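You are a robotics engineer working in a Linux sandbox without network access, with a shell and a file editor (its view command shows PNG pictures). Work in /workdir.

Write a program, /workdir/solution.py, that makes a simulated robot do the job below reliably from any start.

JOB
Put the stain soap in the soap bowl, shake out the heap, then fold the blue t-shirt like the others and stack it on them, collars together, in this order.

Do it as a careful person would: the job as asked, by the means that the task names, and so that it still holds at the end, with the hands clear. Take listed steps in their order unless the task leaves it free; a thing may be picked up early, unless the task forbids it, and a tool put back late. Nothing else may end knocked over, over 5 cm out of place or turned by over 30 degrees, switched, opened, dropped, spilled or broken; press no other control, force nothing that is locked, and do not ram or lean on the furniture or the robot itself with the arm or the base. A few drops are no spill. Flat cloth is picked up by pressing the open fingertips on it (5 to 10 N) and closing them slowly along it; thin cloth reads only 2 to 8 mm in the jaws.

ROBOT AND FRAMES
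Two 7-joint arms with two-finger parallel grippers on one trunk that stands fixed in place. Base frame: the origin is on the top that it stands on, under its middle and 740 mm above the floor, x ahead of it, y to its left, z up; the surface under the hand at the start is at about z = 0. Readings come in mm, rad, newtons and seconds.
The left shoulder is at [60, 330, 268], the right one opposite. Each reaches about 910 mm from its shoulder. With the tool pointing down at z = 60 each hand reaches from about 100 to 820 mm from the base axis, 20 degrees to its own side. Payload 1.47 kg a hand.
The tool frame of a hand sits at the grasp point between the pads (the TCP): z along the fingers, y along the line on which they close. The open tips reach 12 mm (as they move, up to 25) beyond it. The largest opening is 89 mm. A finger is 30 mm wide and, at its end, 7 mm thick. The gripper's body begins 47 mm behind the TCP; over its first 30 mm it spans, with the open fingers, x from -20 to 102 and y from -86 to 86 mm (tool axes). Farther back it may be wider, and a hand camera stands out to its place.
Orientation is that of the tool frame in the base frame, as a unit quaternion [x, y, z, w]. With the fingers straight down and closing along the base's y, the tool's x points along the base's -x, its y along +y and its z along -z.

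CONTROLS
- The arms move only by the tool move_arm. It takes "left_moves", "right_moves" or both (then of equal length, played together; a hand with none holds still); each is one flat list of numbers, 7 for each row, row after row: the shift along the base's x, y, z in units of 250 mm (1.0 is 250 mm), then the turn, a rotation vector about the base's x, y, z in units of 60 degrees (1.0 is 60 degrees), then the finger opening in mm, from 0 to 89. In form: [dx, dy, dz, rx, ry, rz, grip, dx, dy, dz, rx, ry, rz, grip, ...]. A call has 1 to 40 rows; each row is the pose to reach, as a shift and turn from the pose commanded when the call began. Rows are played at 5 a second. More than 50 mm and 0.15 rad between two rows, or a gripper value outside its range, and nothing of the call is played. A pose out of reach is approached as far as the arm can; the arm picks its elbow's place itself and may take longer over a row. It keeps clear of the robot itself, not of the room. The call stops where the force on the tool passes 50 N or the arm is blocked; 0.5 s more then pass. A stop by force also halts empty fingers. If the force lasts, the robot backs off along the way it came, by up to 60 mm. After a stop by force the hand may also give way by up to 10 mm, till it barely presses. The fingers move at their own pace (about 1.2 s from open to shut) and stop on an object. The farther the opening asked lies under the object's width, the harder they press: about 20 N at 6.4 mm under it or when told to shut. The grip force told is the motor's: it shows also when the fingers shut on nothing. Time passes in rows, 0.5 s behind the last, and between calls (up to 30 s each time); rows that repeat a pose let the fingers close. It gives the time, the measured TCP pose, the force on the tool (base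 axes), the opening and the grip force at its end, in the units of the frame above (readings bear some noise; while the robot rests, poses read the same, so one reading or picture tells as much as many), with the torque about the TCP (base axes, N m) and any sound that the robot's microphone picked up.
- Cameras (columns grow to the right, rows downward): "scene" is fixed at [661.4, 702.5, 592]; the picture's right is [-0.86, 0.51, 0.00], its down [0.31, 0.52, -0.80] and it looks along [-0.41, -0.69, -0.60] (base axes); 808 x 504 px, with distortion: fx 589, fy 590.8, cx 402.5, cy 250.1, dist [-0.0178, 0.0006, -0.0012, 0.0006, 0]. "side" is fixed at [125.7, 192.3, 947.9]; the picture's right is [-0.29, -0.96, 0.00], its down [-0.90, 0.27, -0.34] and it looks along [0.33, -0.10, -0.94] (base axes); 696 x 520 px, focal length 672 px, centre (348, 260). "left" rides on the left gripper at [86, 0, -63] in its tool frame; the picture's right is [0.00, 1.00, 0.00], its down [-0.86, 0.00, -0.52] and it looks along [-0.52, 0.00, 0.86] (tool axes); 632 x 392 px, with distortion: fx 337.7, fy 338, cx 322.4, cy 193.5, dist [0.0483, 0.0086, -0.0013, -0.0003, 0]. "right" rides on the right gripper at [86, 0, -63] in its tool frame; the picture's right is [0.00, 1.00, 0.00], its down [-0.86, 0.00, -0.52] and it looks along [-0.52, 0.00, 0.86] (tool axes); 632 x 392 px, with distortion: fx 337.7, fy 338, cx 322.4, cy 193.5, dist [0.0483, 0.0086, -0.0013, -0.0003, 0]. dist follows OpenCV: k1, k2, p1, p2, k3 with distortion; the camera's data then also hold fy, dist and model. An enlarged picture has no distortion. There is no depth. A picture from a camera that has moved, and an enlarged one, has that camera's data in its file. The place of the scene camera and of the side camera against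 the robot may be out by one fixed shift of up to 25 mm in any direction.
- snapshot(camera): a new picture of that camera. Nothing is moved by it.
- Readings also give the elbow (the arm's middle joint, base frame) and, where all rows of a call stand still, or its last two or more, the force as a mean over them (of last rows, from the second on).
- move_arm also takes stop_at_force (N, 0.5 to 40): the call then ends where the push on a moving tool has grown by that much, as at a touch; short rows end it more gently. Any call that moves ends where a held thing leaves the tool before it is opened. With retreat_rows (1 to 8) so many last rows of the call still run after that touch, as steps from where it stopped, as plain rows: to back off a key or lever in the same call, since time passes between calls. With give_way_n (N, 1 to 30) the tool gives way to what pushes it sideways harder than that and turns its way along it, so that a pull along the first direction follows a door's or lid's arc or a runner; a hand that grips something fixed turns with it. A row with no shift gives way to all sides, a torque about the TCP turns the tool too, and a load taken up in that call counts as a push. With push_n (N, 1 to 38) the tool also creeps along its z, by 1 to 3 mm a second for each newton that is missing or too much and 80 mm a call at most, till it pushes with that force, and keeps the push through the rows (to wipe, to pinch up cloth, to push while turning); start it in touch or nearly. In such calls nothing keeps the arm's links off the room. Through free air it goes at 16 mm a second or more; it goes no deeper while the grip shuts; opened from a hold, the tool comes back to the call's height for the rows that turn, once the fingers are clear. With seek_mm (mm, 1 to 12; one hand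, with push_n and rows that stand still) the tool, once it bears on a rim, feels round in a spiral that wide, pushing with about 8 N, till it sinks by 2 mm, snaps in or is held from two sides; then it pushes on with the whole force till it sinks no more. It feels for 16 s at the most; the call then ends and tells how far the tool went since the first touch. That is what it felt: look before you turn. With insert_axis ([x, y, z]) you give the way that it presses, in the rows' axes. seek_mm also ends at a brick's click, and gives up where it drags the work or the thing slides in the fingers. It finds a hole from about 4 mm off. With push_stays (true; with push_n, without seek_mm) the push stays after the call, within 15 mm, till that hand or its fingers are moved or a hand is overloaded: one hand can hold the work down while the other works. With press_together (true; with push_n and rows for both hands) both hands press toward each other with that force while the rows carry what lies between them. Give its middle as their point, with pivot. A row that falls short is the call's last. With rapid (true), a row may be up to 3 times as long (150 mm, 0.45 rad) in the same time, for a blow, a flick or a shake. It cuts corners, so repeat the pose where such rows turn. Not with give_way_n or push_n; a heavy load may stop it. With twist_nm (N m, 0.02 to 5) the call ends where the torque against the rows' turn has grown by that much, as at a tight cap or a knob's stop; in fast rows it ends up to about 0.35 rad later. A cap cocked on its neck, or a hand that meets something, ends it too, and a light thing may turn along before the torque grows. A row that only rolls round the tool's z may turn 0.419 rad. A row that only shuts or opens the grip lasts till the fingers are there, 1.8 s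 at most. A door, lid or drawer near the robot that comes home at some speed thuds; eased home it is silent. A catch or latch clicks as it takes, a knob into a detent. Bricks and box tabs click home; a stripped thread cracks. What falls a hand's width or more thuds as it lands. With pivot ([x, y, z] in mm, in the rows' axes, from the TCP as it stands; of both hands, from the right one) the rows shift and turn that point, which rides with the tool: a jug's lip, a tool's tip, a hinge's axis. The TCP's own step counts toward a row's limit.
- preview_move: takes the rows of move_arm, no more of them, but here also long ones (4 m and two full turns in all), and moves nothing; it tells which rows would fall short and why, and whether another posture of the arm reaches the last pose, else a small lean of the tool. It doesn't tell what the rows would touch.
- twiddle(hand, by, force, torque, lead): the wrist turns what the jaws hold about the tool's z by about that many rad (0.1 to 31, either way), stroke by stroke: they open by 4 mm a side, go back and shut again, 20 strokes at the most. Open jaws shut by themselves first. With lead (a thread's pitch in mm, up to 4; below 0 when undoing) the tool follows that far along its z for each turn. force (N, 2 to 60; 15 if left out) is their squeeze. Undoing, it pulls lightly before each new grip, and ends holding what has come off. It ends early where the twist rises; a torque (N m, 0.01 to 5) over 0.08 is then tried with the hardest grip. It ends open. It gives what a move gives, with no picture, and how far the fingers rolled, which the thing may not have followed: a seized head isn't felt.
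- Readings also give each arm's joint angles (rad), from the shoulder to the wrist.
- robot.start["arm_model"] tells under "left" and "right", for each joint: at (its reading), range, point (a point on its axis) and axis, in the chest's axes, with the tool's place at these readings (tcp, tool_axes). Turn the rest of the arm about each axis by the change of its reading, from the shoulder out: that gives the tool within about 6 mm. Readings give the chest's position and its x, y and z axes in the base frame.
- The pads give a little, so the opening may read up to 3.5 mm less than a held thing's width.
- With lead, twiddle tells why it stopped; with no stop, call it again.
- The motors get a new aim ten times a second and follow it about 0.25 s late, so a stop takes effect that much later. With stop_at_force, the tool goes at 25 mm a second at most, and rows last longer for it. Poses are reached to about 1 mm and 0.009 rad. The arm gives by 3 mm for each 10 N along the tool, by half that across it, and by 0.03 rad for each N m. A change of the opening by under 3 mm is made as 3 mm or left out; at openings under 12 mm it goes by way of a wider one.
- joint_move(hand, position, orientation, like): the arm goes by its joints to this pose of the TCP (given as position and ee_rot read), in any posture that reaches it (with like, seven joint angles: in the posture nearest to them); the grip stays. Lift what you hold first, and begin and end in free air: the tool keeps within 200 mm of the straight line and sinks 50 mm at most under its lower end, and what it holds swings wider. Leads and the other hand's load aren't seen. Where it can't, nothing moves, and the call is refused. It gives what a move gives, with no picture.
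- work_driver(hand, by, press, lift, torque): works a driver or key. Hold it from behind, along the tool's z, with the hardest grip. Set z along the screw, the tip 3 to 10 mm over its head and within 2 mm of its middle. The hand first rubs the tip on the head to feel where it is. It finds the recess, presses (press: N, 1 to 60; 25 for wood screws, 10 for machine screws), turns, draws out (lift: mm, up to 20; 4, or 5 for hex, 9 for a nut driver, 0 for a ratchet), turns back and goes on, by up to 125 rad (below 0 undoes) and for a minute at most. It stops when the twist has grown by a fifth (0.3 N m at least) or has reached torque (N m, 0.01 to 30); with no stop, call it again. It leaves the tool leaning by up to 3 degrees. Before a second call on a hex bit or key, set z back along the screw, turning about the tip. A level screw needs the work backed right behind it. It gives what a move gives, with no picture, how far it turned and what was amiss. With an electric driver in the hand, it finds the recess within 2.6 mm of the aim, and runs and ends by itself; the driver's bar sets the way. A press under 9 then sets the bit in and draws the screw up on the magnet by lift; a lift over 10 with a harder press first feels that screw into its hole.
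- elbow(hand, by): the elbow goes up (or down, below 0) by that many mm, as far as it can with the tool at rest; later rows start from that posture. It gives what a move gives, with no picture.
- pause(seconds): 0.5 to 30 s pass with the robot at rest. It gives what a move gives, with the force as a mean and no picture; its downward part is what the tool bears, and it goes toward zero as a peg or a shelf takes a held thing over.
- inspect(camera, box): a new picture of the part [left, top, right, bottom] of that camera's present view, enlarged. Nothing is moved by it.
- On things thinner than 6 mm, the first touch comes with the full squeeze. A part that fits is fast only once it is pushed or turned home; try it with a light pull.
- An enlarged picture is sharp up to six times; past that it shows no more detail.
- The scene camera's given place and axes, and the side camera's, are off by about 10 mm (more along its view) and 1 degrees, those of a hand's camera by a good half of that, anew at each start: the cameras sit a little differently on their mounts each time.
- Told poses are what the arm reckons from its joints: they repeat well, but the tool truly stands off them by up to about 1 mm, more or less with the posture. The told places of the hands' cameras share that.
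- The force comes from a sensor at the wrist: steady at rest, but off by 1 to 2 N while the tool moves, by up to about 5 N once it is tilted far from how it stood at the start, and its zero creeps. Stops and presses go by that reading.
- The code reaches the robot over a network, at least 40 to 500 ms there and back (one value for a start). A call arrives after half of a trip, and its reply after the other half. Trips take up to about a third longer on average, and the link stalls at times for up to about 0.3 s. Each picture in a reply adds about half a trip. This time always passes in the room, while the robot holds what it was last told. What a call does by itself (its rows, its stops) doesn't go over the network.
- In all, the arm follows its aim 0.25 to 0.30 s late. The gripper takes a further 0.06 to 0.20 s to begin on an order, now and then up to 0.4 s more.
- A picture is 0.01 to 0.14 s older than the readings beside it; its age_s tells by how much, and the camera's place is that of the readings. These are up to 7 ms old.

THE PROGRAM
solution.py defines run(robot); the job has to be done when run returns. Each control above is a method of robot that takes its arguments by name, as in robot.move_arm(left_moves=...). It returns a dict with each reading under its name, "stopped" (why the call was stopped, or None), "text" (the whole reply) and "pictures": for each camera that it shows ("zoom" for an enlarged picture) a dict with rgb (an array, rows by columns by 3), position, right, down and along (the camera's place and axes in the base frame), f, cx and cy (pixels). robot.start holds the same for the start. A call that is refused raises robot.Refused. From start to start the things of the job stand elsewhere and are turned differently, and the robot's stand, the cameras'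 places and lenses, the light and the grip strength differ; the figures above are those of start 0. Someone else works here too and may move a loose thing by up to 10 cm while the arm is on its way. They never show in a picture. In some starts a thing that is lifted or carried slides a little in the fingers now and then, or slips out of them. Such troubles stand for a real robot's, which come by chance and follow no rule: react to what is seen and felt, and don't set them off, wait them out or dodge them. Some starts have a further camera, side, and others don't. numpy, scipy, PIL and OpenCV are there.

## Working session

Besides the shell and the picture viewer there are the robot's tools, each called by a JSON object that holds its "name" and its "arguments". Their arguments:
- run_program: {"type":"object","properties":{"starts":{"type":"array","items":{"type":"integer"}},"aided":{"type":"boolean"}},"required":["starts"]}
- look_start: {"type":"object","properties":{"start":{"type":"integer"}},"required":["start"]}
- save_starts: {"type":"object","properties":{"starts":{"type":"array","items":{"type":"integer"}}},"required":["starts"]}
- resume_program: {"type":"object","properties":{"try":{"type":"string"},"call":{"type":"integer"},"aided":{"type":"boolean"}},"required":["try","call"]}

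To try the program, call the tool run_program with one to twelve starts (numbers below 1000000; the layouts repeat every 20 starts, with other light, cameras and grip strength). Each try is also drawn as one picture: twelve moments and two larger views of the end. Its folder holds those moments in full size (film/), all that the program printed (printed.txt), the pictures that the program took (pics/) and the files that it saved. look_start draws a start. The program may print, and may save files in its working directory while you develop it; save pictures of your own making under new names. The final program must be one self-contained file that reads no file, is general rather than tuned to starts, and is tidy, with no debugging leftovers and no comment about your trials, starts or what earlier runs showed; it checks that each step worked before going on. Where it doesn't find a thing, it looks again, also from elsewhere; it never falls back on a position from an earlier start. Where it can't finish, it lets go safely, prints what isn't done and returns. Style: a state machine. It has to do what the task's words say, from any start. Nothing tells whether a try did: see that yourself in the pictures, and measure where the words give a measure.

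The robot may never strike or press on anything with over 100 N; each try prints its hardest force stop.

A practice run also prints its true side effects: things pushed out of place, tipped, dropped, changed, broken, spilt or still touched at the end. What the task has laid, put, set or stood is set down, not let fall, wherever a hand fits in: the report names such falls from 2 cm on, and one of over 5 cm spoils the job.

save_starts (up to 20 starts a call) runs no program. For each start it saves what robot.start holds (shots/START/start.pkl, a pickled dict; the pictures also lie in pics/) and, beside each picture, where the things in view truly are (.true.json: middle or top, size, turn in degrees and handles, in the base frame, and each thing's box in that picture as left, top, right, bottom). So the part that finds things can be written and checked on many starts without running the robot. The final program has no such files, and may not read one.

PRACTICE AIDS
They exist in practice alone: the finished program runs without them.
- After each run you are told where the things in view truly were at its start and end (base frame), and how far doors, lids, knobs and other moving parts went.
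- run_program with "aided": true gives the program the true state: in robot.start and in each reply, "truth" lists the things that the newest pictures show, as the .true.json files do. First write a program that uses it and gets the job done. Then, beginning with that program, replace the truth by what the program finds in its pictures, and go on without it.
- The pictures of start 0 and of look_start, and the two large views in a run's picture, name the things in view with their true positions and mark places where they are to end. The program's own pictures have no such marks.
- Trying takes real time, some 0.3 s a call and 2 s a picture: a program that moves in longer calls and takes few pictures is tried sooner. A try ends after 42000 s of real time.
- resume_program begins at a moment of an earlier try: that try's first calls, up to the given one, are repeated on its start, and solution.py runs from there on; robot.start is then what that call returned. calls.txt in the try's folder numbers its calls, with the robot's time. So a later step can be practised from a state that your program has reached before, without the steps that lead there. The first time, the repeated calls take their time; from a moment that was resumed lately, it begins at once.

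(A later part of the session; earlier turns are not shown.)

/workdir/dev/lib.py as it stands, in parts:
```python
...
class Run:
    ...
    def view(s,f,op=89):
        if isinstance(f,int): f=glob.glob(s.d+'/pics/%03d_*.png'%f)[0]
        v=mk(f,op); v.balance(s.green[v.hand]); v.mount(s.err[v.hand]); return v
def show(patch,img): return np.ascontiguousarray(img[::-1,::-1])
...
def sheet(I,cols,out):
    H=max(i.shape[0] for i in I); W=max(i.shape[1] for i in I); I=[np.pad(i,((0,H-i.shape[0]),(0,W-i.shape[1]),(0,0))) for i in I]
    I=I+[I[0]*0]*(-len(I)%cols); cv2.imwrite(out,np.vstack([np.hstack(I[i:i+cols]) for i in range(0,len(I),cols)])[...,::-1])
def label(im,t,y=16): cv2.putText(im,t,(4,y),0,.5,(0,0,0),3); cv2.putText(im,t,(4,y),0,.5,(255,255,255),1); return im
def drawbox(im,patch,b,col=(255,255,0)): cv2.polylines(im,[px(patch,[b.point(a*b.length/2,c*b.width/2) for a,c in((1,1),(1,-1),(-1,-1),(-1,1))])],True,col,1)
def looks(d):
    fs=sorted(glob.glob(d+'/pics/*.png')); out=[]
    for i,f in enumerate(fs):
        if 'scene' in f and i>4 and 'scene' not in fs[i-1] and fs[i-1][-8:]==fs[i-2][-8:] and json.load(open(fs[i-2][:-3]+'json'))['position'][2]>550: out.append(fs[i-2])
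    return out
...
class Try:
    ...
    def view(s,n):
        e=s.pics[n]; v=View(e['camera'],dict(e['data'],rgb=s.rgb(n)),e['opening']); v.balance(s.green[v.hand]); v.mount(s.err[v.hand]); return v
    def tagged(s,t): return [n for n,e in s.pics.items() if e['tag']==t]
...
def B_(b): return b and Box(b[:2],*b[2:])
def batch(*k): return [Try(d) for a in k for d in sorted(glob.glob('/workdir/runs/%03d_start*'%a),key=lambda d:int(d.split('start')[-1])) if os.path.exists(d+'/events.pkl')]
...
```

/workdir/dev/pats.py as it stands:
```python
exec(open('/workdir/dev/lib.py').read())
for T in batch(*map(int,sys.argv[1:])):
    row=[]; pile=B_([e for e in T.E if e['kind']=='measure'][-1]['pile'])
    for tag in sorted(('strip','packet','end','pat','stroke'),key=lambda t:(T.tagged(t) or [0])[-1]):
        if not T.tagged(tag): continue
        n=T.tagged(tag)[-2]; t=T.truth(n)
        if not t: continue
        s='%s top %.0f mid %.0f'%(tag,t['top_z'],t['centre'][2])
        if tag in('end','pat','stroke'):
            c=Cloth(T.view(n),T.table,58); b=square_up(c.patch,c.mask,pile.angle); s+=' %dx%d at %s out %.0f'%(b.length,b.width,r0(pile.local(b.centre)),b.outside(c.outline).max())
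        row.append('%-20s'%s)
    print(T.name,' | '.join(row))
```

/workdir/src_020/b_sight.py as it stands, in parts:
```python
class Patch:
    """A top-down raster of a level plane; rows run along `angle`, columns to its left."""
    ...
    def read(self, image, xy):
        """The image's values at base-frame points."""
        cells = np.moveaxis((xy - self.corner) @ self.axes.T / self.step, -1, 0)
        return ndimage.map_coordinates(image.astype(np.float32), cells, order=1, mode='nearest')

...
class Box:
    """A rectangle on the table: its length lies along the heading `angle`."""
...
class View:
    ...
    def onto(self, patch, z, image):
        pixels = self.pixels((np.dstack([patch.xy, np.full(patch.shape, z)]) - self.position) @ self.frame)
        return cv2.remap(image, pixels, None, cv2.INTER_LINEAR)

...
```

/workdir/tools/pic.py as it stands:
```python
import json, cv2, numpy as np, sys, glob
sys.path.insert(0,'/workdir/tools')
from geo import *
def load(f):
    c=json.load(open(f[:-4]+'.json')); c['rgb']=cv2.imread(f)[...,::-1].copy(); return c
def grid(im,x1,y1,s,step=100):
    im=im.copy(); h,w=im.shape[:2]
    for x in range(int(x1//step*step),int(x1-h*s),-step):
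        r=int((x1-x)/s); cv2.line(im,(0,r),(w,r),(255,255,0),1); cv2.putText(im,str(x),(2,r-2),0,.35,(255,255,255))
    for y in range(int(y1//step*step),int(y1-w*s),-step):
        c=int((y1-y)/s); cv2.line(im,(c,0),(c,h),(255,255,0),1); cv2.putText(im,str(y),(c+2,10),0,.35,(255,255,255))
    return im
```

```bash
cd /workdir && cat dev/lib.py dev/seq.py dev/ends.py dev/carries.py; python dev/pats.py 20
```

```text
import sys,time,json,glob,os,re,pickle; sys.path.insert(0,'/workdir/tools')
from pic import load
for _f in ('a_motion','b_sight','c_cloth','d_hands','e_job'):
    if os.path.exists(f'/workdir/src/{_f}.py'): exec(compile(open(f'/workdir/src/{_f}.py').read(),_f+'.py','exec'))
def r0(v,k=0): return np.round(np.array(v,float),k).tolist() if k else np.round(np.array(v,float)).astype(int).tolist()
def handpics(d): return [f for f in sorted(glob.glob(d+'/pics/*.png')) if 'left' in f or 'right' in f]
def mk(f,op=89): return View('left' if 'left' in f else 'right',load(f),op)
class Run:
    def __init__(s,d,sl=slice(2,10)):
        s.d=d; s.V=[mk(f) for f in handpics(d)[sl]]
        s.green={h:np.median(np.concatenate([v.table_tones() for v in s.V if v.hand==h]),0) for h in HANDS}
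        for v in s.V: v.balance(s.green[v.hand])
        c=d+'/mount.pkl'
        if not os.path.exists(c): pickle.dump(mount_errors(s.V),open(c,'wb'))
        s.err=pickle.load(open(c,'rb'))
        for v in s.V: v.mount(s.err[v.hand])
        s.table=find_table(s.V)
    def view(s,f,op=89):
        if isinstance(f,int): f=glob.glob(s.d+'/pics/%03d_*.png'%f)[0]
        v=mk(f,op); v.balance(s.green[v.hand]); v.mount(s.err[v.hand]); return v
def show(patch,img): return np.ascontiguousarray(img[::-1,::-1])
def px(patch,xy):
    c=(np.array(xy)-patch.corner)@patch.axes.T/patch.step; return np.stack([patch.shape[1]-1-c[...,1],patch.shape[0]-1-c[...,0]],-1).round().astype(np.int32)
def sheet(I,cols,out):
    H=max(i.shape[0] for i in I); W=max(i.shape[1] for i in I); I=[np.pad(i,((0,H-i.shape[0]),(0,W-i.shape[1]),(0,0))) for i in I]
    I=I+[I[0]*0]*(-len(I)%cols); cv2.imwrite(out,np.vstack([np.hstack(I[i:i+cols]) for i in range(0,len(I),cols)])[...,::-1])
def label(im,t,y=16): cv2.putText(im,t,(4,y),0,.5,(0,0,0),3); cv2.putText(im,t,(4,y),0,.5,(255,255,255),1); return im
def drawbox(im,patch,b,col=(255,255,0)): cv2.polylines(im,[px(patch,[b.point(a*b.length/2,c*b.width/2) for a,c in((1,1),(1,-1),(-1,-1),(-1,1))])],True,col,1)
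def looks(d):
    fs=sorted(glob.glob(d+'/pics/*.png')); out=[]
    for i,f in enumerate(fs):
        if 'scene' in f and i>4 and 'scene' not in fs[i-1] and fs[i-1][-8:]==fs[i-2][-8:] and json.load(open(fs[i-2][:-3]+'json'))['position'][2]>550: out.append(fs[i-2])
    return out
def pic(v,c,half,s,z=4,ang=0,outline=True):
    q=Patch((c.points.min(0)+c.points.max(0))/2,half,s,ang); im=show(q,v.onto(q,z,v.rgb))
    if outline: cv2.polylines(im,[px(q,c.outline)],True,(255,255,0),1)
    return q,im
class Try:
    """A run with the events.pkl layer"""
    def __init__(s,d):
        if not os.path.isdir(d): d=sorted(glob.glob('/workdir/runs/*_start%s'%d))[-1]
        s.d=d; s.name=d.split('start')[-1]; s.E=pickle.load(open(d+'/events.pkl','rb')); c=[e for e in s.E if e['kind']=='calib'][-1]
        s.green,s.err,s.table,s.bowl,s.pile=c['green'],c['errors'],B_(c['table']),c['bowl'],B_(c['pile'])
        s.pics={e['n']:e for e in s.E if e['kind']=='pic'}; s.looks=[e for e in s.E if e['kind']=='look']; s.takes=[e for e in s.E if e['kind']=='take']
    def rgb(s,n): return cv2.imread(s.d+'/v%03d.png'%n)[...,::-1].copy()
    def view(s,n):
        e=s.pics[n]; v=View(e['camera'],dict(e['data'],rgb=s.rgb(n)),e['opening']); v.balance(s.green[v.hand]); v.mount(s.err[v.hand]); return v
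    def tagged(s,t): return [n for n,e in s.pics.items() if e['tag']==t]
    def truth(s,n,name='blue'): return next((t for t in s.pics[n]['truth'] or [] if name in t['name']),None)
def B_(b): return b and Box(b[:2],*b[2:])
def batch(*k): return [Try(d) for a in k for d in sorted(glob.glob('/workdir/runs/%03d_start*'%a),key=lambda d:int(d.split('start')[-1])) if os.path.exists(d+'/events.pkl')]
class R0:
    class Refused(Exception): pass
    def __init__(s,i): s.start=pickle.load(open(f'/workdir/shots/{i}/start.pkl','rb'))
def job_of(T):
    J=Job(R0(int(T.name)%20)); J.bowl,J.pile,J.eyes.table=T.bowl,T.pile,T.table; return J
def explain(J,plan):
    paths={h:o.path for h,o in plan.options.items()}; n=len(next(iter(paths.values()))); B={}
    for h,p in paths.items():
        arm=J.rig.arms[h]; q0,st,b=arm.follow([p],[4]*(n-1)); B[h]=b[0]; print(h,'strain',r0(st,1),'own',r0(plan.options[h].cost,1),getattr(plan.options[h],'way',''))
        q=q0
        for k in range(n):
            for sh in ((1,) if k==0 else (.25,.5,.75,1)):
                P=p[0] if k==0 else between(p[k-1],p[k],sh); q,e=arm.inverse(q,tcp_of(P)[None],P[1].as_matrix()[None],6)
            print('   ',k,r0(p[k][0]),r0(q[0],2),r0(e,3),r0(arm.follow([p[:k+1]],[4]*k)[1],1))
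    if len(B)==2:
        a,b=B['left'],B['right']; d=norm(a[:,:,None,:3]-b[:,None,:,:3])-a[:,:,None,3]-b[:,None,:,3]
        print('gap',[(r0(x.min()),*map(int,np.unravel_index(x.argmin(),x.shape))) for x in d[::4]])
exec(open('/workdir/dev/lib.py').read())
I=[]; cols=int(sys.argv[1])
for a in sys.argv[2:]:
    T=Try(a); L=T.looks
    for i,e in enumerate(L):
        v=T.view(e['n'])
        try: c=Cloth(v,T.table,e['z'])
        except Trouble: continue
        q,im=pic(v,c,310,2.,e['z'],outline=False); t=T.truth(e['n']); nxt=L[i+1]['n'] if i+1<len(L) else 1e9; st=''
        for x in [k for k in T.takes if e['n']<=k['n']<nxt][:1]:
            st=x['state']
            for h,p in x['paths'].items():
                d=Rot.from_quat(p[1][1]).apply([0,1,0])[:2]*22
                cv2.line(im,*[tuple(px(q,p[1][0][:2]+s*d).tolist()) for s in(1,-1)],(255,255,255) if h=='left' else (255,0,255),2)
        if t:
            for k,p in enumerate(t['own_corners']): cv2.circle(im,tuple(px(q,np.array(p[:2])).tolist()),3,(255,0,0) if k<2 else (0,255,0),-1)
        I.append(label(im,'%s %d %s'%(T.name,e['n'],st)))
sheet(I,cols,'/workdir/view/a.png')
exec(open('/workdir/dev/lib.py').read())
I=[]
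for T in batch(*map(int,sys.argv[1:])):
    n=T.tagged('end')[-1]; v=T.view(n); m=[e for e in T.E if e['kind']=='measure'][-1]; b=B_(m['pile'])
    q=Patch(b.centre,(155,150),.75,b.angle); im=show(q,v.onto(q,55,v.rgb)); drawbox(im,q,Box(b.centre,b.angle,244,215),(255,80,80)); I.append(label(im,T.name))
sheet(I,4,'/workdir/view/a.png')
import glob,re,sys,numpy as np
rows=[]
for b in sys.argv[1:]:
  for f in glob.glob('/workdir/runs/%03d_start*/log.txt'%int(b)):
    n=int(f.split('start')[-1].split('/')[0]); L=open(f).read().split('\n'); st=''; pk=None; op=''
    for l in L:
        if l.startswith('STATE'): st=l.split()[1]
        if l.startswith('MEASURE check_packet'): pk=eval(re.search(r'\[.*?\]',l).group())
        if l.startswith('take cost') and st=='stack': cost=float(l.split()[2]); P=eval(l[l.index('{'):]); ops=[]
        if st=='stack' and 'move_arm' in l and '| q' in l:
            m=re.findall(r' [LR] \[.*?\] ([\d.]+) ',l)
            if len(m)==2 and float(m[0])<15: ops.append(m)
        if l.startswith('MEASURE check_stack') and pk:
            a=[eval(x) for x in re.findall(r'\[.*?\]',l)]; out=int(re.search(r'out (\S+)',l).group(1))
            rows.append((n%20,n,'%3d cost %3.0f skew %2d L %-42s R %-42s grip %s/%s->%s/%s | rel %4d %4d ang %5.1f  %3.0fx%3.0f (pk %3.0fx%3.0f) out %2d'%(n,cost,P['left'][-1],P['left'][-2],P['right'][-2],*ops[0],*ops[-1],*a[2],a[0][2]-a[1][2],a[0][3],a[0][4],pk[3],pk[4],out))); pk=None
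for r in sorted(rows): print('%2d'%r[0],r[2])
341 end top 74 mid 54 226x225 at [3, -5] out 10 | pat top 73 mid 54 227x224 at [3, -6] out 10
342 end top 75 mid 54 231x200 at [0, 2] out 11 | pat top 74 mid 54 232x201 at [0, 3] out 11
343 end top 74 mid 54 229x202 at [7, 14] out 13 | pat top 74 mid 54 229x202 at [7, 14] out 12
345 end top 74 mid 53 227x228 at [-1, 0] out 8 | pat top 74 mid 53 228x227 at [-1, 0] out 8
347 end top 72 mid 53 231x221 at [-2, 0] out 11 | pat top 72 mid 53 232x221 at [-2, 0] out 11
348 end top 76 mid 53 232x218 at [-2, 4] out 8 | pat top 76 mid 53 232x219 at [-1, 4] out 7
350 end top 79 mid 54 227x216 at [1, 3] out 7 | pat top 79 mid 53 227x216 at [1, 2] out 7
352 
355 end top 83 mid 54 225x217 at [1, -4] out 12 | pat top 83 mid 53 226x217 at [1, -4] out 12
356 end top 72 mid 53 231x217 at [2, 6] out 9 | pat top 71 mid 53 231x218 at [2, 6] out 10
362 end top 82 mid 54 222x209 at [1, 5] out 13 | pat top 82 mid 54 224x209 at [0, 5] out 12
372 
```

```bash
cd /workdir && python dev/carries.py 18 19 20 && python - <<'E'
exec(open('/workdir/dev/lib.py').read())
I=[]
for T in batch(20):
    n=(T.tagged('end') or [T.looks[-1]['n']])[-1]; v=T.view(n); m=[e for e in T.E if e['kind']=='measure'][-1]; b=B_(m['pile'])
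    q=Patch(b.centre,(165,160),.8,b.angle); im=show(q,v.onto(q,55,v.rgb)); drawbox(im,q,Box(b.centre,b.angle,244,215),(255,80,80)); I.append(label(im,T.name))
sheet(I,4,'/workdir/view/a.png')
E
```

```text
 0 300 cost  18 skew  0 L [4, 0, -12, 30, -16, -19, 32, 0, -19]      R [8, 2, 3, 34, 2, 4, 15, 5, 4]              grip 8.4/8.4->7.7/7.7 | rel    5    2 ang   1.0  234x208 (pk 240x205) out  8
 1 301 cost  25 skew  0 L [-1, 0, -20, 23, -2, -21, 36, 1, -22]      R [6, 2, 4, 25, 10, 5, 9, 13, 5]             grip 7.3/8.7->5.9/8.1 | rel   11    0 ang  -4.0  219x227 (pk 233x218) out 12
 1 321 cost  24 skew  0 L [-1, 0, -20, 24, -3, -21, 36, 1, -22]      R [6, 2, 4, 25, 10, 5, 9, 13, 5]             grip 6.1/9.9->5.1/8.5 | rel    3    8 ang  -1.3  226x218 (pk 236x201) out 10
 1 341 cost  27 skew  0 L [0, 0, -20, 24, -5, -29, 9, 9, -16]        R [6, 2, 4, 16, 1, 5, 9, 12, 5]              grip 7.2/10.8->6.7/9.6 | rel    3   -2 ang  -3.9  225x228 (pk 231x213) out  9
 2 302 cost  74 skew 24 L [-1, -8, 19, 28, -19, 23, -15, -31, 24]    R [-3, -12, -6, 48, -43, -14, 44, -17, -8]   grip 4.5/7.2->3.5/6.1 | rel   22   19 ang   0.7  213x205 (pk 239x194) out 20
 2 302 cost  84 skew 24 L [-2, -12, -1, 16, -28, 10, -19, -29, -4]   R [3, -17, -14, 48, -37, -19, 34, -22, -23]  grip 8.3/8.3->6.7/7.2 | rel    6    6 ang  -1.5  224x222 (pk 237x209) out 11
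 2 322 cost  78 skew 24 L [-3, -7, 11, 26, -20, 3, -7, -34, 24]      R [4, -12, -12, 48, -41, -23, 52, -15, -19]  grip 6.0/7.9->5.2/7.2 | rel    1    1 ang  -2.4  229x205 (pk 237x191) out 11
 2 342 cost  64 skew 24 L [3, 3, 4, 32, -18, 6, 7, -35, -3]          R [5, -5, -7, 40, -47, -17, 31, -66, -14]    grip 8.0/8.7->7.2/7.6 | rel   -3    1 ang   2.3  234x202 (pk 240x197) out  7
 2 362 cost  72 skew 24 L [1, 3, -8, 22, -18, -7, 3, -36, -7]        R [2, -7, -8, 35, -72, -20, 32, -67, -7]     grip 8.7/9.9->8.0/8.7 | rel    1    6 ang   7.4  222x211 (pk 236x202) out 15
 3 303 cost  52 skew 24 L [5, -5, 16, 58, -37, 15, 17, -40, 15]      R [-6, -4, 4, 28, 0, 12, 17, 3, 3]           grip 8.3/4.5->7.7/4.0 | rel    6    8 ang  11.7  216x223 (pk 240x208) out 15
 3 303 cost  55 skew 12 L [5, -7, 12, 51, -46, 20, 29, -33, 9]       R [-5, -5, 4, 14, -2, -3, 15, 0, 4]          grip 8.0/6.4->6.4/4.8 | rel    6    3 ang   6.4  229x209 (pk 242x203) out 14
 3 323 cost  52 skew 12 L [5, -7, 6, 45, -46, 11, 22, -33, 21]       R [-5, -5, 4, 14, -2, -3, 15, 0, 4]          grip 9.2/4.4->8.3/4.4 | rel    2    4 ang   5.8  220x217 (pk 229x211) out 10
 3 343 cost  57 skew 12 L [3, -13, 14, 64, -46, 17, 27, -38, 19]     R [2, -12, 2, 15, 4, 12, 29, 13, -1]         grip 6.7/6.7->6.1/6.3 | rel    5   12 ang   4.5  230x205 (pk 239x218) out 13
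 4 324 cost  22 skew  0 L [4, -2, -18, 30, -23, -20, 29, -1, -14]    R [8, 0, 9, 18, -7, -1, 15, -1, 17]          grip 8.8/10.5->8.0/9.4 | rel    3    4 ang   0.3  226x222 (pk 225x213) out 10
 5 305 cost  48 skew  0 L [7, -5, -22, 4, -63, -21, -5, -47, -22]    R [-3, -3, 0, 21, 4, 0, 22, -1, 0]           grip 7.6/8.4->7.3/7.6 | rel    6    2 ang  -1.6  230x214 (pk 235x206) out 10
 5 345 cost  41 skew  0 L [2, -5, -11, 12, -70, -16, -2, -58, -19]   R [4, -3, 3, 16, 5, 3, 22, 7, 4]             grip 8.8/9.2->7.5/8.5 | rel   -1   -1 ang   0.6  228x229 (pk 236x227) out  9
 6 326 cost  23 skew  0 L [5, -5, -18, 47, -25, -19, 26, -15, -20]   R [8, -2, 9, 17, 4, 12, 18, -13, 11]         grip 9.2/8.9->8.2/7.9 | rel    4    3 ang   0.4  227x214 (pk 236x204) out 10
 7 307 cost  29 skew  0 L [8, 0, -20, 12, -38, -23, -12, -30, -23]   R [7, 0, 13, 27, 8, 8, 19, 8, 18]            grip 7.9/8.4->7.7/7.9 | rel    0    5 ang   3.0  231x225 (pk 237x216) out  6
 7 347 cost  28 skew  0 L [3, -3, -8, 12, -37, -10, -1, -35, -23]    R [7, -2, 12, 23, 4, 5, 30, 5, 17]           grip 9.7/8.0->8.8/7.6 | rel   -3   -2 ang   2.2  235x221 (pk 236x214) out  9
 8 308 cost  44 skew 24 L [9, -8, -7, 50, -47, -6, 24, -31, -10]     R [8, -5, 20, 18, 7, 20, 8, -6, 19]          grip 9.1/7.6->8.4/7.2 | rel    3    0 ang   3.6  230x220 (pk 234x208) out 11
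 8 348 cost  43 skew 24 L [7, -5, -2, 50, -48, 1, 22, -26, 0]        R [4, -2, 12, 25, 2, 9, 14, 6, 17]           grip 9.1/8.7->8.0/8.0 | rel   -2    3 ang   4.9  232x217 (pk 237x212) out  9
 9 329 cost  39 skew 24 L [9, -2, 22, 66, -4, 29, 40, -9, 25]        R [-3, 0, 0, 22, -10, -4, 9, 6, 2]           grip 10.3/9.2->9.2/8.5 | rel    0    2 ang   5.6  222x214 (pk 226x215) out  9
10 310 cost  22 skew  0 L [5, 0, -16, 14, -41, -27, 20, -12, -19]    R [5, 4, 4, 38, -5, -4, 18, 3, 4]            grip 8.4/9.7->7.6/8.4 | rel    2   -2 ang  -4.0  232x222 (pk 237x214) out  7
10 350 cost  20 skew  0 L [5, 0, -9, 21, -39, -18, 18, -17, -10]     R [5, 1, 1, 32, -5, 0, 13, 2, -2]            grip 7.3/7.6->6.4/6.7 | rel    0    3 ang  -2.7  228x218 (pk 237x209) out  4
11 331 cost  37 skew 12 L [7, -6, -20, 23, -50, -23, 10, -44, -20]   R [6, -1, 4, 22, 9, 6, 17, -4, 9]            grip 9.9/6.4->9.6/5.5 | rel   -1    0 ang   1.8  224x216 (pk 227x214) out 15
12 312 cost  72 skew 12 L [7, -4, 3, 12, -30, 0, -23, -42, 8]        R [6, -14, -4, 40, -59, -2, 39, -28, -5]     grip 8.1/11.5->7.1/10.3 | rel   -1   -6 ang  -2.6  230x210 (pk 234x196) out 11
12 332 cost  76 skew 12 L [5, -3, -2, 19, -30, -6, -27, -42, 0]      R [9, -10, -14, 34, -54, -7, 26, -26, -13]   grip 8.8/6.8->8.0/6.0 | rel   -7   -9 ang  -5.0  238x211 (pk 239x200) out  6
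12 352 cost  80 skew 24 L [2, 4, -1, -22, -26, -6, -46, -44, 1]      R [8, -2, -10, 14, -44, -12, 34, -24, -10]   grip 7.6/7.6->6.9/6.9 | rel   -2   -3 ang   0.5  232x221 (pk 236x216) out 17
12 372 cost  74 skew 12 L [2, 2, 2, 15, -37, 16, -36, -43, 5]        R [5, -11, -13, 38, -64, -26, 45, -39, -19]  grip 8.0/9.1->6.8/7.2 | rel  -64  -14 ang -12.8  145x192 (pk 235x202) out 31
13 333 cost  42 skew 24 L [6, -5, -12, 43, -49, -7, 31, -41, -19]    R [5, -3, 7, 14, 5, 6, 13, 4, 9]             grip 8.3/7.3->7.5/6.5 | rel    0    4 ang   4.7  230x220 (pk 232x212) out  9
14 334 cost  33 skew 12 L [1, -8, -14, 41, -35, -23, 23, -20, -11]   R [1, -4, 1, 23, -9, 2, 19, 17, 5]           grip 8.8/8.5->8.5/8.5 | rel    5    3 ang   2.6  231x214 (pk 222x210) out  7
15 315 cost  32 skew 12 L [6, -2, 17, 50, -40, 16, 17, -35, 12]      R [-1, -3, -2, 22, 6, -1, 16, 10, 0]         grip 9.2/7.7->8.4/7.3 | rel   -2    9 ang   5.4  226x207 (pk 236x214) out 11
15 355 cost  41 skew  0 L [8, -6, 0, 35, -62, -20, 12, -35, -8]      R [4, -2, 30, 12, -16, 21, 27, 4, 25]        grip 11.3/5.2->10.4/4.9 | rel    0   -6 ang   2.6  226x217 (pk 221x220) out 12
16 316 cost  20 skew  0 L [1, -2, -12, 32, -1, -8, 23, 0, -10]       R [7, -1, 1, 8, 6, 1, 12, 8, 0]              grip 7.9/8.4->7.6/7.6 | rel    8    5 ang   1.8  230x220 (pk 237x207) out 11
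16 356 cost  24 skew  0 L [2, -5, -21, 28, -9, -28, 29, 4, -23]      R [8, -2, 4, 27, 6, 1, 13, 8, 0]             grip 8.8/8.8->8.4/7.3 | rel    1    6 ang   0.4  230x218 (pk 236x205) out 10
17 337 cost  28 skew  0 L [8, 2, -12, 58, -19, -20, 30, -7, -14]     R [5, 5, 18, 29, 3, 20, 15, 1, 18]           grip 9.2/10.6->7.9/9.6 | rel    3   -6 ang   0.3  230x216 (pk 234x198) out 14
18 318 cost  18 skew  0 L [8, 0, 18, 33, -5, 14, 20, -15, 20]        R [6, 2, 1, 35, 15, -6, 13, 3, 0]            grip 10.3/9.2->9.6/8.4 | rel    3   -6 ang  -0.5  235x211 (pk 235x210) out  7
19 339 cost  33 skew 12 L [3, 2, -5, 45, -26, -9, 29, 0, -10]        R [8, 2, 9, 18, -10, -1, 15, 3, 17]          grip 9.0/9.4->7.4/8.2 | rel    7    6 ang   2.1  231x210 (pk 229x203) out  8
```

View /workdir/view/a.png

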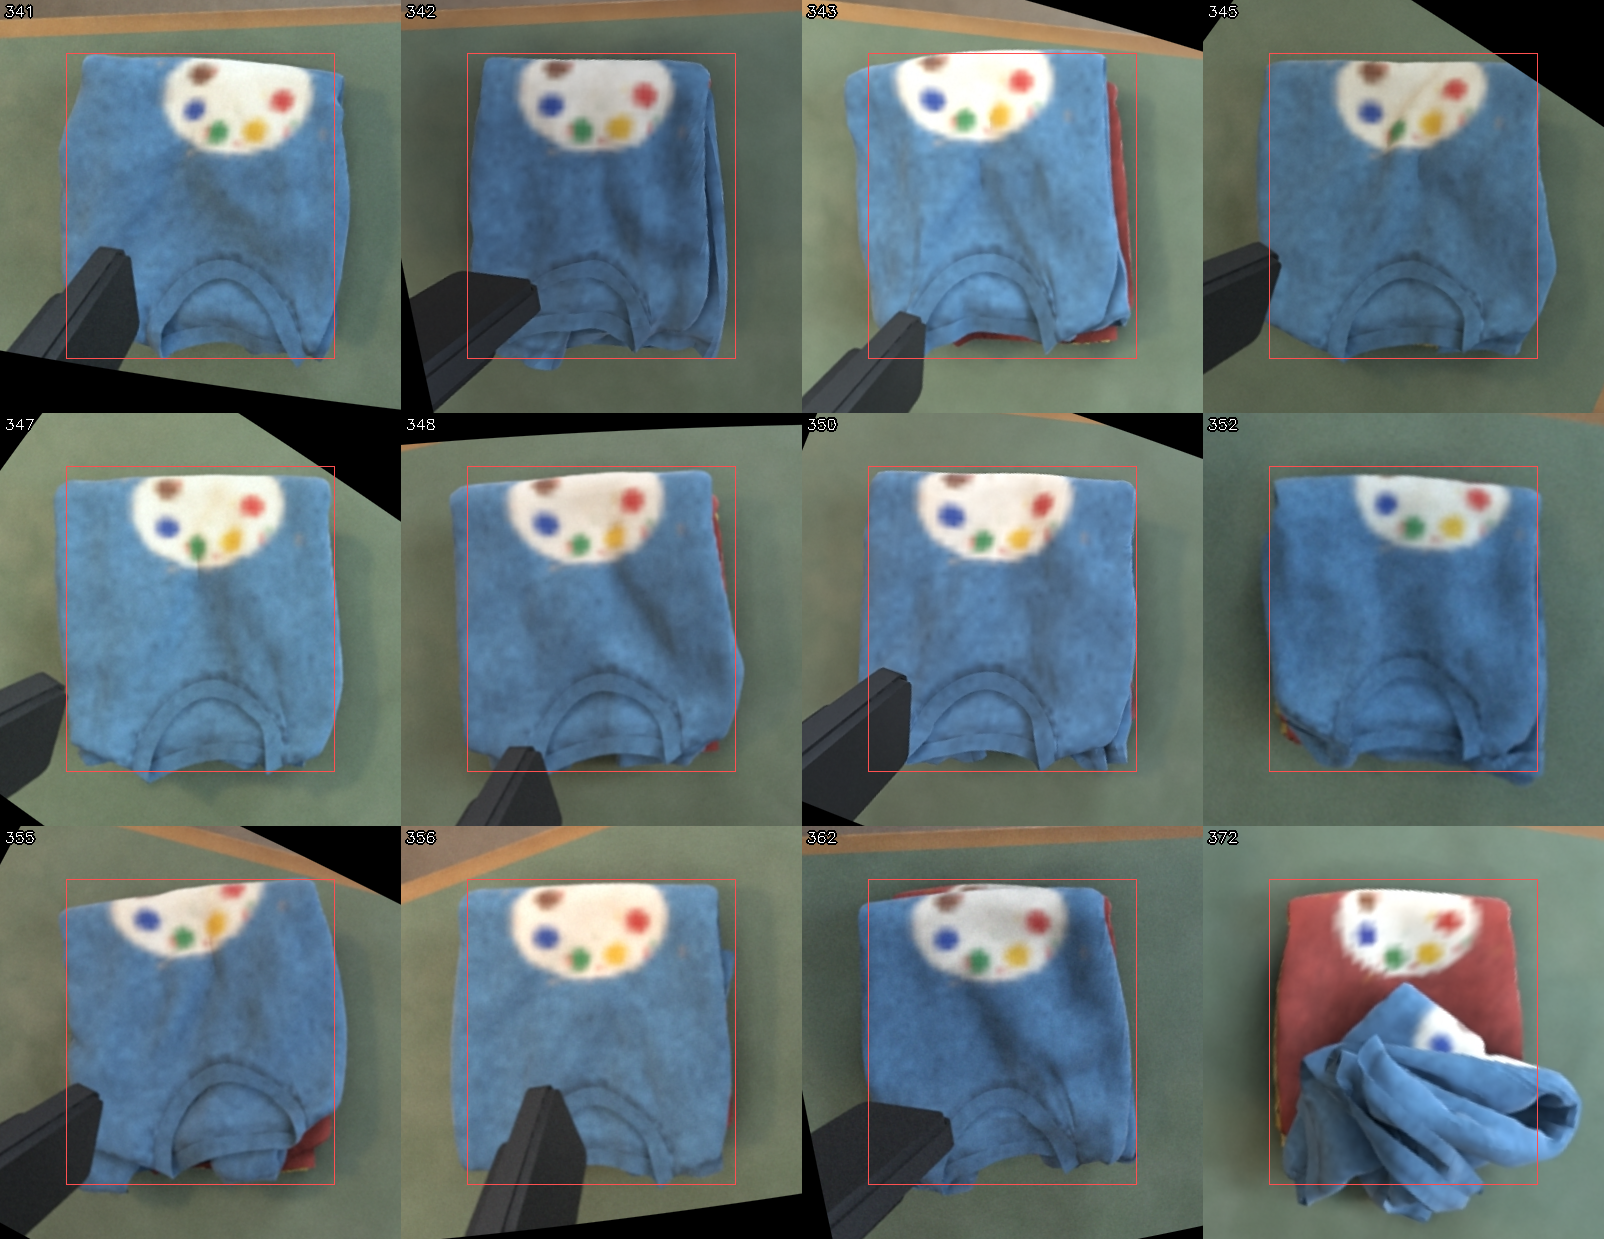

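```bash
cd /workdir && for s in 372 352; do echo == $s; sed -n '/STATE stack/,$p' runs/020_start$s/log.txt | cut -c1-330; done; echo; for s in 018_start312 019_start332; do sed -n '/STATE stack/,/STATE check_stack/p' runs/$s/log.txt | cut -c1-330; done; ls runs/020_start372/film
```

```text
== 372
STATE stack n 142 t 327.1 real 5721 09:51:26
  143 joint_move t 334.8 real 24   R [326, -389, 403] 88.9 [-0.1, 0.5, -0.1]   | q [-0.2, -0.8, -0.0, 2.2, 0.0, 1.5, -0.0]
  144 move_arm t 336.9 real 6 1  L [326, 389, 404] 69.9 [0.0, 0.5, -0.1] R [326, -389, 403] 69.9 [-0.1, 0.4, -0.2]   | q [-0.2, -0.8, 0.0, 2.2, 0.0, 1.5, -0.1] [-0.2, -0.8, -0.0, 2.2, 0.0, 1.5, -0.0]
  145 joint_move t 340.6 real 13   R [326, -198, 163] 69.9 [-0.2, 0.4, -0.2]   | q [0.5, -0.7, -0.0, 2.9, -0.0, 0.8, -2.4]
  146 joint_move t 343.3 real 9   L [479, -207, 164] 69.9 [-0.3, 0.7, -0.4]   | q [0.9, 0.9, 0.0, 0.8, -0.0, 1.4, 0.9]
  preview every row is in reach
take cost 73.5 {'left': ([478, -205, 1], 2, 3, '->', [918, 127, 83], [2, 2, 2, 15, -37, 16, -36, -43, 5], 12), 'right': ([330, -196, 3], 166, 12, '->', [771, 113, 83], [5, -11, -13, 38, -64, -26, 45, -39, -19], 12)}
  148 move_arm t 345.3 real 41 3  L [479, -207, 47] 69.9 [-0.2, 0.6, -0.3] R [326, -198, 48] 69.9 [-0.1, 0.4, 0.0]   | q [0.9, 1.0, 0.0, 1.0, -0.0, 1.2, 1.0] [0.5, -0.3, -0.0, 3.0, -0.1, 0.2, -2.4]
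  149 move_arm t 349.5 real 231 9 {'push_n': 7} L [480, -207, 33] 8.0 [0.3, 2.2, 8.2] R [332, -194, 33] 9.1 [0.9, 1.5, 7.9]   | q [0.9, 1.0, 0.0, 1.0, -0.0, 1.1, 1.0] [0.5, -0.1, -0.0, 3.0, -0.1, 0.1, -2.4]
  150 move_arm t 355.2 real 326 26  L [825, 325, 320] 7.2 [-1.7, -1.2, -0.3] R [686, 266, 269] 7.2 [2.0, 1.3, -0.1]   | q [0.3, 0.7, -0.3, 1.1, -0.3, 0.8, 0.7] [0.9, 1.0, -0.3, 1.1, 0.0, -0.3, -1.9]
  151 move_arm t 358.1 real 195 11  L [899, 137, 90] 6.8 [-1.4, -0.1, 0.3] R [757, 93, 90] 7.2 [1.5, 0.6, -0.8]   | q [-0.1, 1.3, 0.6, 0.9, -0.0, 0.1, 0.1] [-0.1, 1.4, 1.0, 1.2, -0.8, 0.1, -2.4]
  152 move_arm t 361.7 real 158 7  L [905, 99, 184] 46.7 [0.1, -0.2, -0.1] R [763, 54, 186] 47.1 [0.0, 0.4, -0.3]   | q [0.0, 1.2, 0.5, 0.8, 0.0, 0.2, 0.2] [-0.3, 1.2, 1.1, 1.3, -0.7, 0.2, -2.4]
STATE check_stack n 152 t 361.7 real 6730 10:08:15
  153 joint_move t 364.9 real 99   L [326, 390, 403] 46.7 [-0.2, 0.4, 0.5]   | q [-0.2, -0.8, -0.0, 2.2, 0.0, 1.5, -0.0]
  154 joint_move t 368.3 real 11   R [326, -389, 404] 47.1 [0.8, 0.3, -0.1]   | q [-0.2, -0.8, -0.0, 2.2, 0.0, 1.5, -0.0]
  155 move_arm t 369.9 real 4 1  L [326, 390, 403] 88.5 [0.0, 0.3, 0.1]   | q [-0.2, -0.8, -0.0, 2.2, 0.0, 1.5, -0.0]
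  156 joint_move t 371.9 real 6   L [714, 208, 415] 88.5 [0.3, -0.1, 0.3]   | q [0.1, 0.1, 0.1, 1.7, -0.0, 0.6, 0.0]
  157 snapshot t 0.0 real 1 left  {'own_corners': [[778, 166, 85], [888, 30, 2], [824, 167, 51], [917, 114, 52]], 'neck': [774, 68, 60], 'lies_open': 0.17, 'top_z': 127.0}
MEASURE check_stack [857.4, 124.7, 86.0, 144.9, 192.1] out 31 excess 71 pile [834.2, 186.0, 98.8, 227.1, 204.9] rel [-64, -14]
STATE fetch n 157 t 371.9 real 6852 10:10:17
let_go
  158 joint_move t 374.1 real 6   L [325, 389, 403] 88.5 [-0.1, 0.4, -0.2]   | q [-0.2, -0.8, -0.0, 2.2, 0.0, 1.5, -0.0]
END 374.1 real 6858
== 352
STATE stack n 141 t 385.1 real 6329 10:00:47
  142 joint_move t 393.2 real 24   R [326, -390, 403] 88.8 [1.1, -0.4, 0.6]   | q [-0.2, -0.8, -0.0, 2.2, 0.0, 1.5, -0.0]
  143 move_arm t 394.7 real 5 1  L [326, 389, 403] 69.6 [0.0, 0.1, 0.4] R [326, -389, 403] 70.0 [1.0, -0.5, 0.6]   | q [-0.2, -0.8, -0.0, 2.2, 0.0, 1.5, -0.0] [-0.2, -0.8, -0.0, 2.2, 0.0, 1.5, -0.0]
  144 joint_move t 398.9 real 14   R [331, -201, 163] 70.0 [1.0, -0.5, 0.9]   | q [0.4, -0.6, -0.0, 2.8, 0.1, 0.9, -2.7]
  145 joint_move t 402.1 real 11   L [481, -215, 164] 69.6 [-0.1, -0.2, 0.5]   | q [0.9, 1.1, 0.0, 0.6, -0.0, 1.5, 0.9]
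  preview every row is in reach
take cost 80.1 {'left': ([479, -214, 1], -1, 4, '->', [919, 121, 84], [2, 4, -1, -22, -26, -6, -46, -44, 1], 24), 'right': ([331, -198, 1], 170, 8, '->', [771, 113, 80], [8, -2, -10, 14, -44, -12, 34, -24, -10], 24)}
  147 move_arm t 404.0 real 14 3  L [482, -215, 50] 69.6 [0.2, -0.1, 0.8] R [330, -202, 46] 70.0 [0.5, -1.0, 0.7]   | q [0.9, 1.1, 0.0, 0.9, -0.0, 1.2, 0.9] [0.5, -0.2, -0.1, 2.9, 0.3, 0.4, -2.8]
  148 move_arm t 409.1 real 260 9 {'push_n': 7} L [482, -215, 35] 7.6 [-0.2, 0.5, 7.5] R [333, -197, 32] 7.6 [0.6, 0.6, 7.4]   | q [0.9, 1.1, 0.0, 0.9, -0.0, 1.2, 0.9] [0.6, -0.1, -0.1, 2.9, 0.4, 0.3, -2.9]
  149 move_arm t 415.0 real 265 25  L [768, 341, 355] 7.1 [-0.7, -0.7, -0.4] R [655, 255, 279] 7.1 [1.5, 0.0, 1.5]   | q [0.0, 0.5, -0.2, 1.3, 0.5, 1.0, -0.3] [0.8, 0.9, 0.0, 0.9, -0.4, 0.6, -2.0]
  150 move_arm t 418.8 real 136 13  L [900, 135, 90] 6.9 [-2.9, 0.1, 0.8] R [762, 97, 94] 6.9 [3.2, -0.9, 1.1]   | q [0.1, 1.3, 0.4, 0.8, 1.1, 0.2, -0.8] [0.2, 1.2, 0.7, 0.9, -0.2, 0.5, -2.8]
  151 move_arm t 422.3 real 79 7  L [906, 96, 184] 46.8 [-0.4, -0.2, 0.2] R [768, 58, 194] 46.8 [1.5, -1.1, 1.6]   | q [0.2, 1.2, 0.2, 0.8, 1.0, 0.3, -0.5] [0.1, 1.0, 0.7, 1.0, -0.1, 0.7, -2.7]
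STATE check_stack n 151 t 422.3 real 7142 10:14:21
  152 joint_move t 426.9 real 12   R [326, -390, 403] 46.8 [0.8, -0.6, 0.6]   | q [-0.2, -0.8, -0.0, 2.2, 0.0, 1.5, -0.0]
  153 joint_move t 430.2 real 9   L [326, 390, 404] 46.8 [0.1, -0.1, 0.6]   | q [-0.2, -0.8, -0.0, 2.2, 0.0, 1.5, -0.1]
  154 move_arm t 432.1 real 5 1  L [326, 389, 404] 88.8 [0.2, 0.0, 0.5]   | q [-0.2, -0.8, -0.0, 2.2, 0.0, 1.5, -0.1]
  155 joint_move t 435.3 real 8   L [713, 210, 416] 88.8 [-0.3, 0.1, 0.5]   | q [0.1, 0.1, 0.0, 1.7, -0.0, 0.6, 0.0]
  156 snapshot t 0.0 real 2 left  {'own_corners': [[906, 74, 59], [794, 60, 62], [825, 213, 46], [872, 246, 50]], 'neck': [847, 86, 60], 'lies_open': 0.28, 'top_z': 90.0}
MEASURE check_stack [837.4, 185.8, 99.5, 232.0, 221.0] out 17 excess 2 pile [833.9, 186.8, 99.0, 227.6, 206.1] rel [-2, -3]
STATE pat n 156 t 435.3 real 7179 10:14:58
  157 move_arm t 438.6 real 7 1  L [714, 209, 415] 50.0 [-0.4, 0.0, 0.5]   | q [0.1, 0.1, 0.1, 1.7, -0.0, 0.6, 0.0]
  158 joint_move t 441.1 real 7   L [734, 123, 208] 50.0 [-0.3, 0.0, 0.5]   | q [0.3, 0.5, 0.0, 1.7, -0.0, 0.4, 0.0]
  preview every row is in reach
pat cost 44.2 ['left'] [8]
  160 move_arm t 451.1 real 126 39  L [773, 251, 129] 50.0 [-0.2, 0.1, 0.8]   | q [0.1, 0.7, -0.0, 1.4, 0.0, 0.7, -0.0]
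  161 move_arm t 459.9 real 117 39  L [829, 193, 158] 50.0 [-0.5, 0.0, 0.8]   | q [0.2, 0.8, 0.0, 1.6, 0.0, -0.3, -0.0]
STATE check_stack n 161 t 459.9 real 7437 10:19:15
  162 move_arm t 461.7 real 4 1  L [829, 193, 158] 88.8 [-0.6, 0.1, 0.6]   | q [0.2, 0.8, 0.0, 1.6, 0.0, -0.3, -0.0]
  163 joint_move t 464.0 real 6   L [719, 207, 415] 88.8 [-0.6, 0.2, 0.8]   | q [0.2, 0.2, 0.0, 1.6, 0.0, 0.6, 0.0]
  164 snapshot t 0.0 real 2 left  {'own_corners': [[907, 73, 58], [795, 60, 54], [826, 211, 46], [871, 244, 56]], 'neck': [847, 87, 59], 'lies_open': 0.28, 'top_z': 89.0}
MEASURE check_stack [836.4, 186.5, 98.9, 230.1, 223.3] out 18 excess 3 pile [833.9, 186.8, 99.0, 227.6, 206.1] rel [-1, -2]
STATE fetch n 164 t 464.0 real 7450 10:19:28
let_go
  165 joint_move t 467.3 real 7   L [326, 389, 403] 88.8 [0.1, 0.2, 0.6]   | q [-0.2, -0.8, -0.0, 2.2, 0.0, 1.5, -0.1]
END 467.3 real 7458

STATE stack n 143 t 381.3 real 5805 00:44:32
  144 joint_move t 388.6 real 16   R [325, -390, 403] 88.8 [0.6, 0.3, 0.0]   | q [-0.2, -0.8, 0.0, 2.2, 0.0, 1.5, -0.1]
  145 move_arm t 390.8 real 5 1  L [326, 389, 404] 69.7 [-0.4, -0.2, -0.3] R [326, -390, 403] 69.9 [0.7, 0.3, 0.0]   | q [-0.2, -0.8, -0.0, 2.2, 0.0, 1.5, -0.0] [-0.2, -0.8, 0.0, 2.2, 0.0, 1.5, -0.1]
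  146 joint_move t 394.6 real 10   R [337, -190, 163] 69.9 [0.4, 0.1, 0.1]   | q [0.5, -0.7, -0.0, 2.9, -0.1, 0.7, -2.4]
  clearance left 34
  147 joint_move t 397.7 real 8   L [488, -213, 163] 69.7 [-0.3, 0.5, -0.2]   | q [0.9, 1.0, 0.0, 0.7, -0.1, 1.5, 0.9]
  preview every row is in reach
take cost 72.4 {'left': ([490, -209, 2], -2, 9, '->', [918, 129, 82], [7, -4, 3, 12, -30, 0, -23, -42, 8], 12), 'right': ([343, -188, 4], 170, 15, '->', [771, 112, 81], [6, -14, -4, 40, -59, -2, 39, -28, -5], 12)}
  149 move_arm t 400.3 real 23 3  L [488, -213, 49] 69.7 [-0.4, 0.2, -0.2] R [337, -191, 49] 69.9 [0.1, 0.1, -0.1]   | q [0.9, 1.1, 0.0, 0.9, -0.2, 1.2, 1.0] [0.3, -0.2, 0.1, 3.0, -0.3, 0.1, -2.3]
  150 move_arm t 404.6 real 131 9 {'push_n': 7} L [492, -211, 33] 8.1 [-0.5, 1.3, 7.2] R [344, -188, 34] 11.5 [0.3, 1.8, 5.7]   | q [0.9, 1.1, 0.0, 0.9, -0.2, 1.2, 1.0] [0.1, -0.1, 0.3, 3.0, -0.4, -0.0, -2.2]
  151 move_arm t 410.8 real 213 26  L [827, 326, 318] 7.6 [-1.7, 0.0, 0.2] R [688, 264, 272] 10.3 [1.0, 0.7, -0.3]   | q [0.2, 0.8, -0.2, 0.9, -0.2, 1.0, 0.3] [0.8, 1.0, -0.1, 1.1, -0.3, -0.2, -2.1]
  152 move_arm t 414.8 real 149 11  L [899, 136, 90] 7.1 [-1.1, -1.7, 1.2] R [761, 96, 94] 10.3 [0.6, 0.3, -0.1]   | q [0.2, 1.2, 0.1, 0.9, 0.1, 0.2, 0.4] [-0.0, 1.3, 1.0, 1.0, -0.5, 0.4, -2.7]
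  153 move_arm t 418.9 real 82 7  L [905, 97, 187] 47.1 [-0.2, -1.9, 0.5] R [767, 57, 191] 50.4 [0.0, 0.2, 0.3]   | q [0.2, 1.2, 0.0, 0.7, 0.1, 0.4, 0.5] [-0.1, 1.2, 1.0, 1.1, -0.5, 0.6, -2.7]
STATE check_stack n 153 t 418.9 real 6448 00:55:14
STATE stack n 154 t 382.1 real 4847 04:21:50
  155 joint_move t 387.9 real 16   R [326, -389, 404] 88.8 [0.3, -0.5, -0.6]   | q [-0.2, -0.8, 0.0, 2.2, 0.0, 1.5, -0.1]
  156 move_arm t 389.9 real 6 1  L [326, 389, 404] 70.0 [0.2, -0.1, 0.2] R [326, -389, 404] 70.0 [0.3, -0.5, -0.5]   | q [-0.2, -0.8, -0.0, 2.2, 0.0, 1.5, -0.0] [-0.2, -0.8, 0.0, 2.2, 0.0, 1.5, -0.1]
  157 joint_move t 393.7 real 12   R [325, -213, 163] 70.0 [0.0, -0.9, -0.2]   | q [0.4, -0.8, -0.0, 2.9, 0.1, 0.7, -2.5]
  158 joint_move t 397.4 real 12   L [478, -219, 164] 70.0 [0.3, -0.1, 0.0]   | q [1.0, 1.0, 0.0, 0.8, -0.1, 1.5, 0.9]
  preview every row is in reach
take cost 76.3 {'left': ([478, -217, 1], -5, 6, '->', [917, 127, 82], [5, -3, -2, 19, -30, -6, -27, -42, 0], 12), 'right': ([330, -210, 3], 162, 14, '->', [771, 104, 79], [9, -10, -14, 34, -54, -7, 26, -26, -13], 12)}
  160 move_arm t 399.6 real 33 3  L [477, -220, 48] 70.0 [0.3, -0.2, 0.1] R [326, -213, 48] 70.0 [0.1, -0.8, -0.2]   | q [0.9, 1.0, 0.0, 1.0, -0.1, 1.2, 0.9] [0.6, -0.3, -0.2, 3.1, 0.2, 0.1, -2.6]
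  161 move_arm t 404.3 real 244 9 {'push_n': 7} L [479, -219, 35] 8.8 [-0.6, 0.7, 7.3] R [332, -209, 31] 6.8 [0.6, 0.5, 7.6]   | q [0.9, 1.1, 0.0, 1.0, -0.1, 1.1, 0.9] [0.8, -0.2, -0.4, 3.0, 0.3, 0.0, -2.7]
  162 move_arm t 410.2 real 306 26  L [827, 324, 322] 8.4 [-1.2, -0.9, -0.7] R [685, 266, 284] 6.0 [0.5, -1.3, -0.7]   | q [0.2, 0.8, -0.3, 0.8, -0.3, 1.1, 0.2] [0.7, 0.9, 0.0, 1.1, -0.4, 0.0, -2.0]
  163 move_arm t 413.3 real 134 11  L [899, 134, 91] 8.0 [-1.6, 0.4, 0.6] R [760, 91, 95] 6.0 [0.3, -1.6, -0.3]   | q [0.1, 1.3, 0.3, 0.9, 0.0, 0.2, 0.2] [0.2, 1.2, 0.6, 1.0, -0.4, 0.5, -2.5]
  164 move_arm t 416.4 real 96 7  L [905, 95, 186] 48.0 [-1.2, 0.5, -0.3] R [766, 51, 194] 46.0 [-0.3, -1.7, -0.8]   | q [0.2, 1.2, 0.2, 0.7, 0.0, 0.4, 0.3] [0.1, 1.0, 0.7, 1.1, -0.3, 0.7, -2.5]
STATE check_stack n 164 t 416.4 real 5711 04:36:14
00_0s.png
01_18s.png
02_37s.png
03_54s.png
04_93s.png
05_117s.png
06_163s.png
07_195s.png
08_232s.png
09_274s.png
10_325s.png
11_374s.png
```

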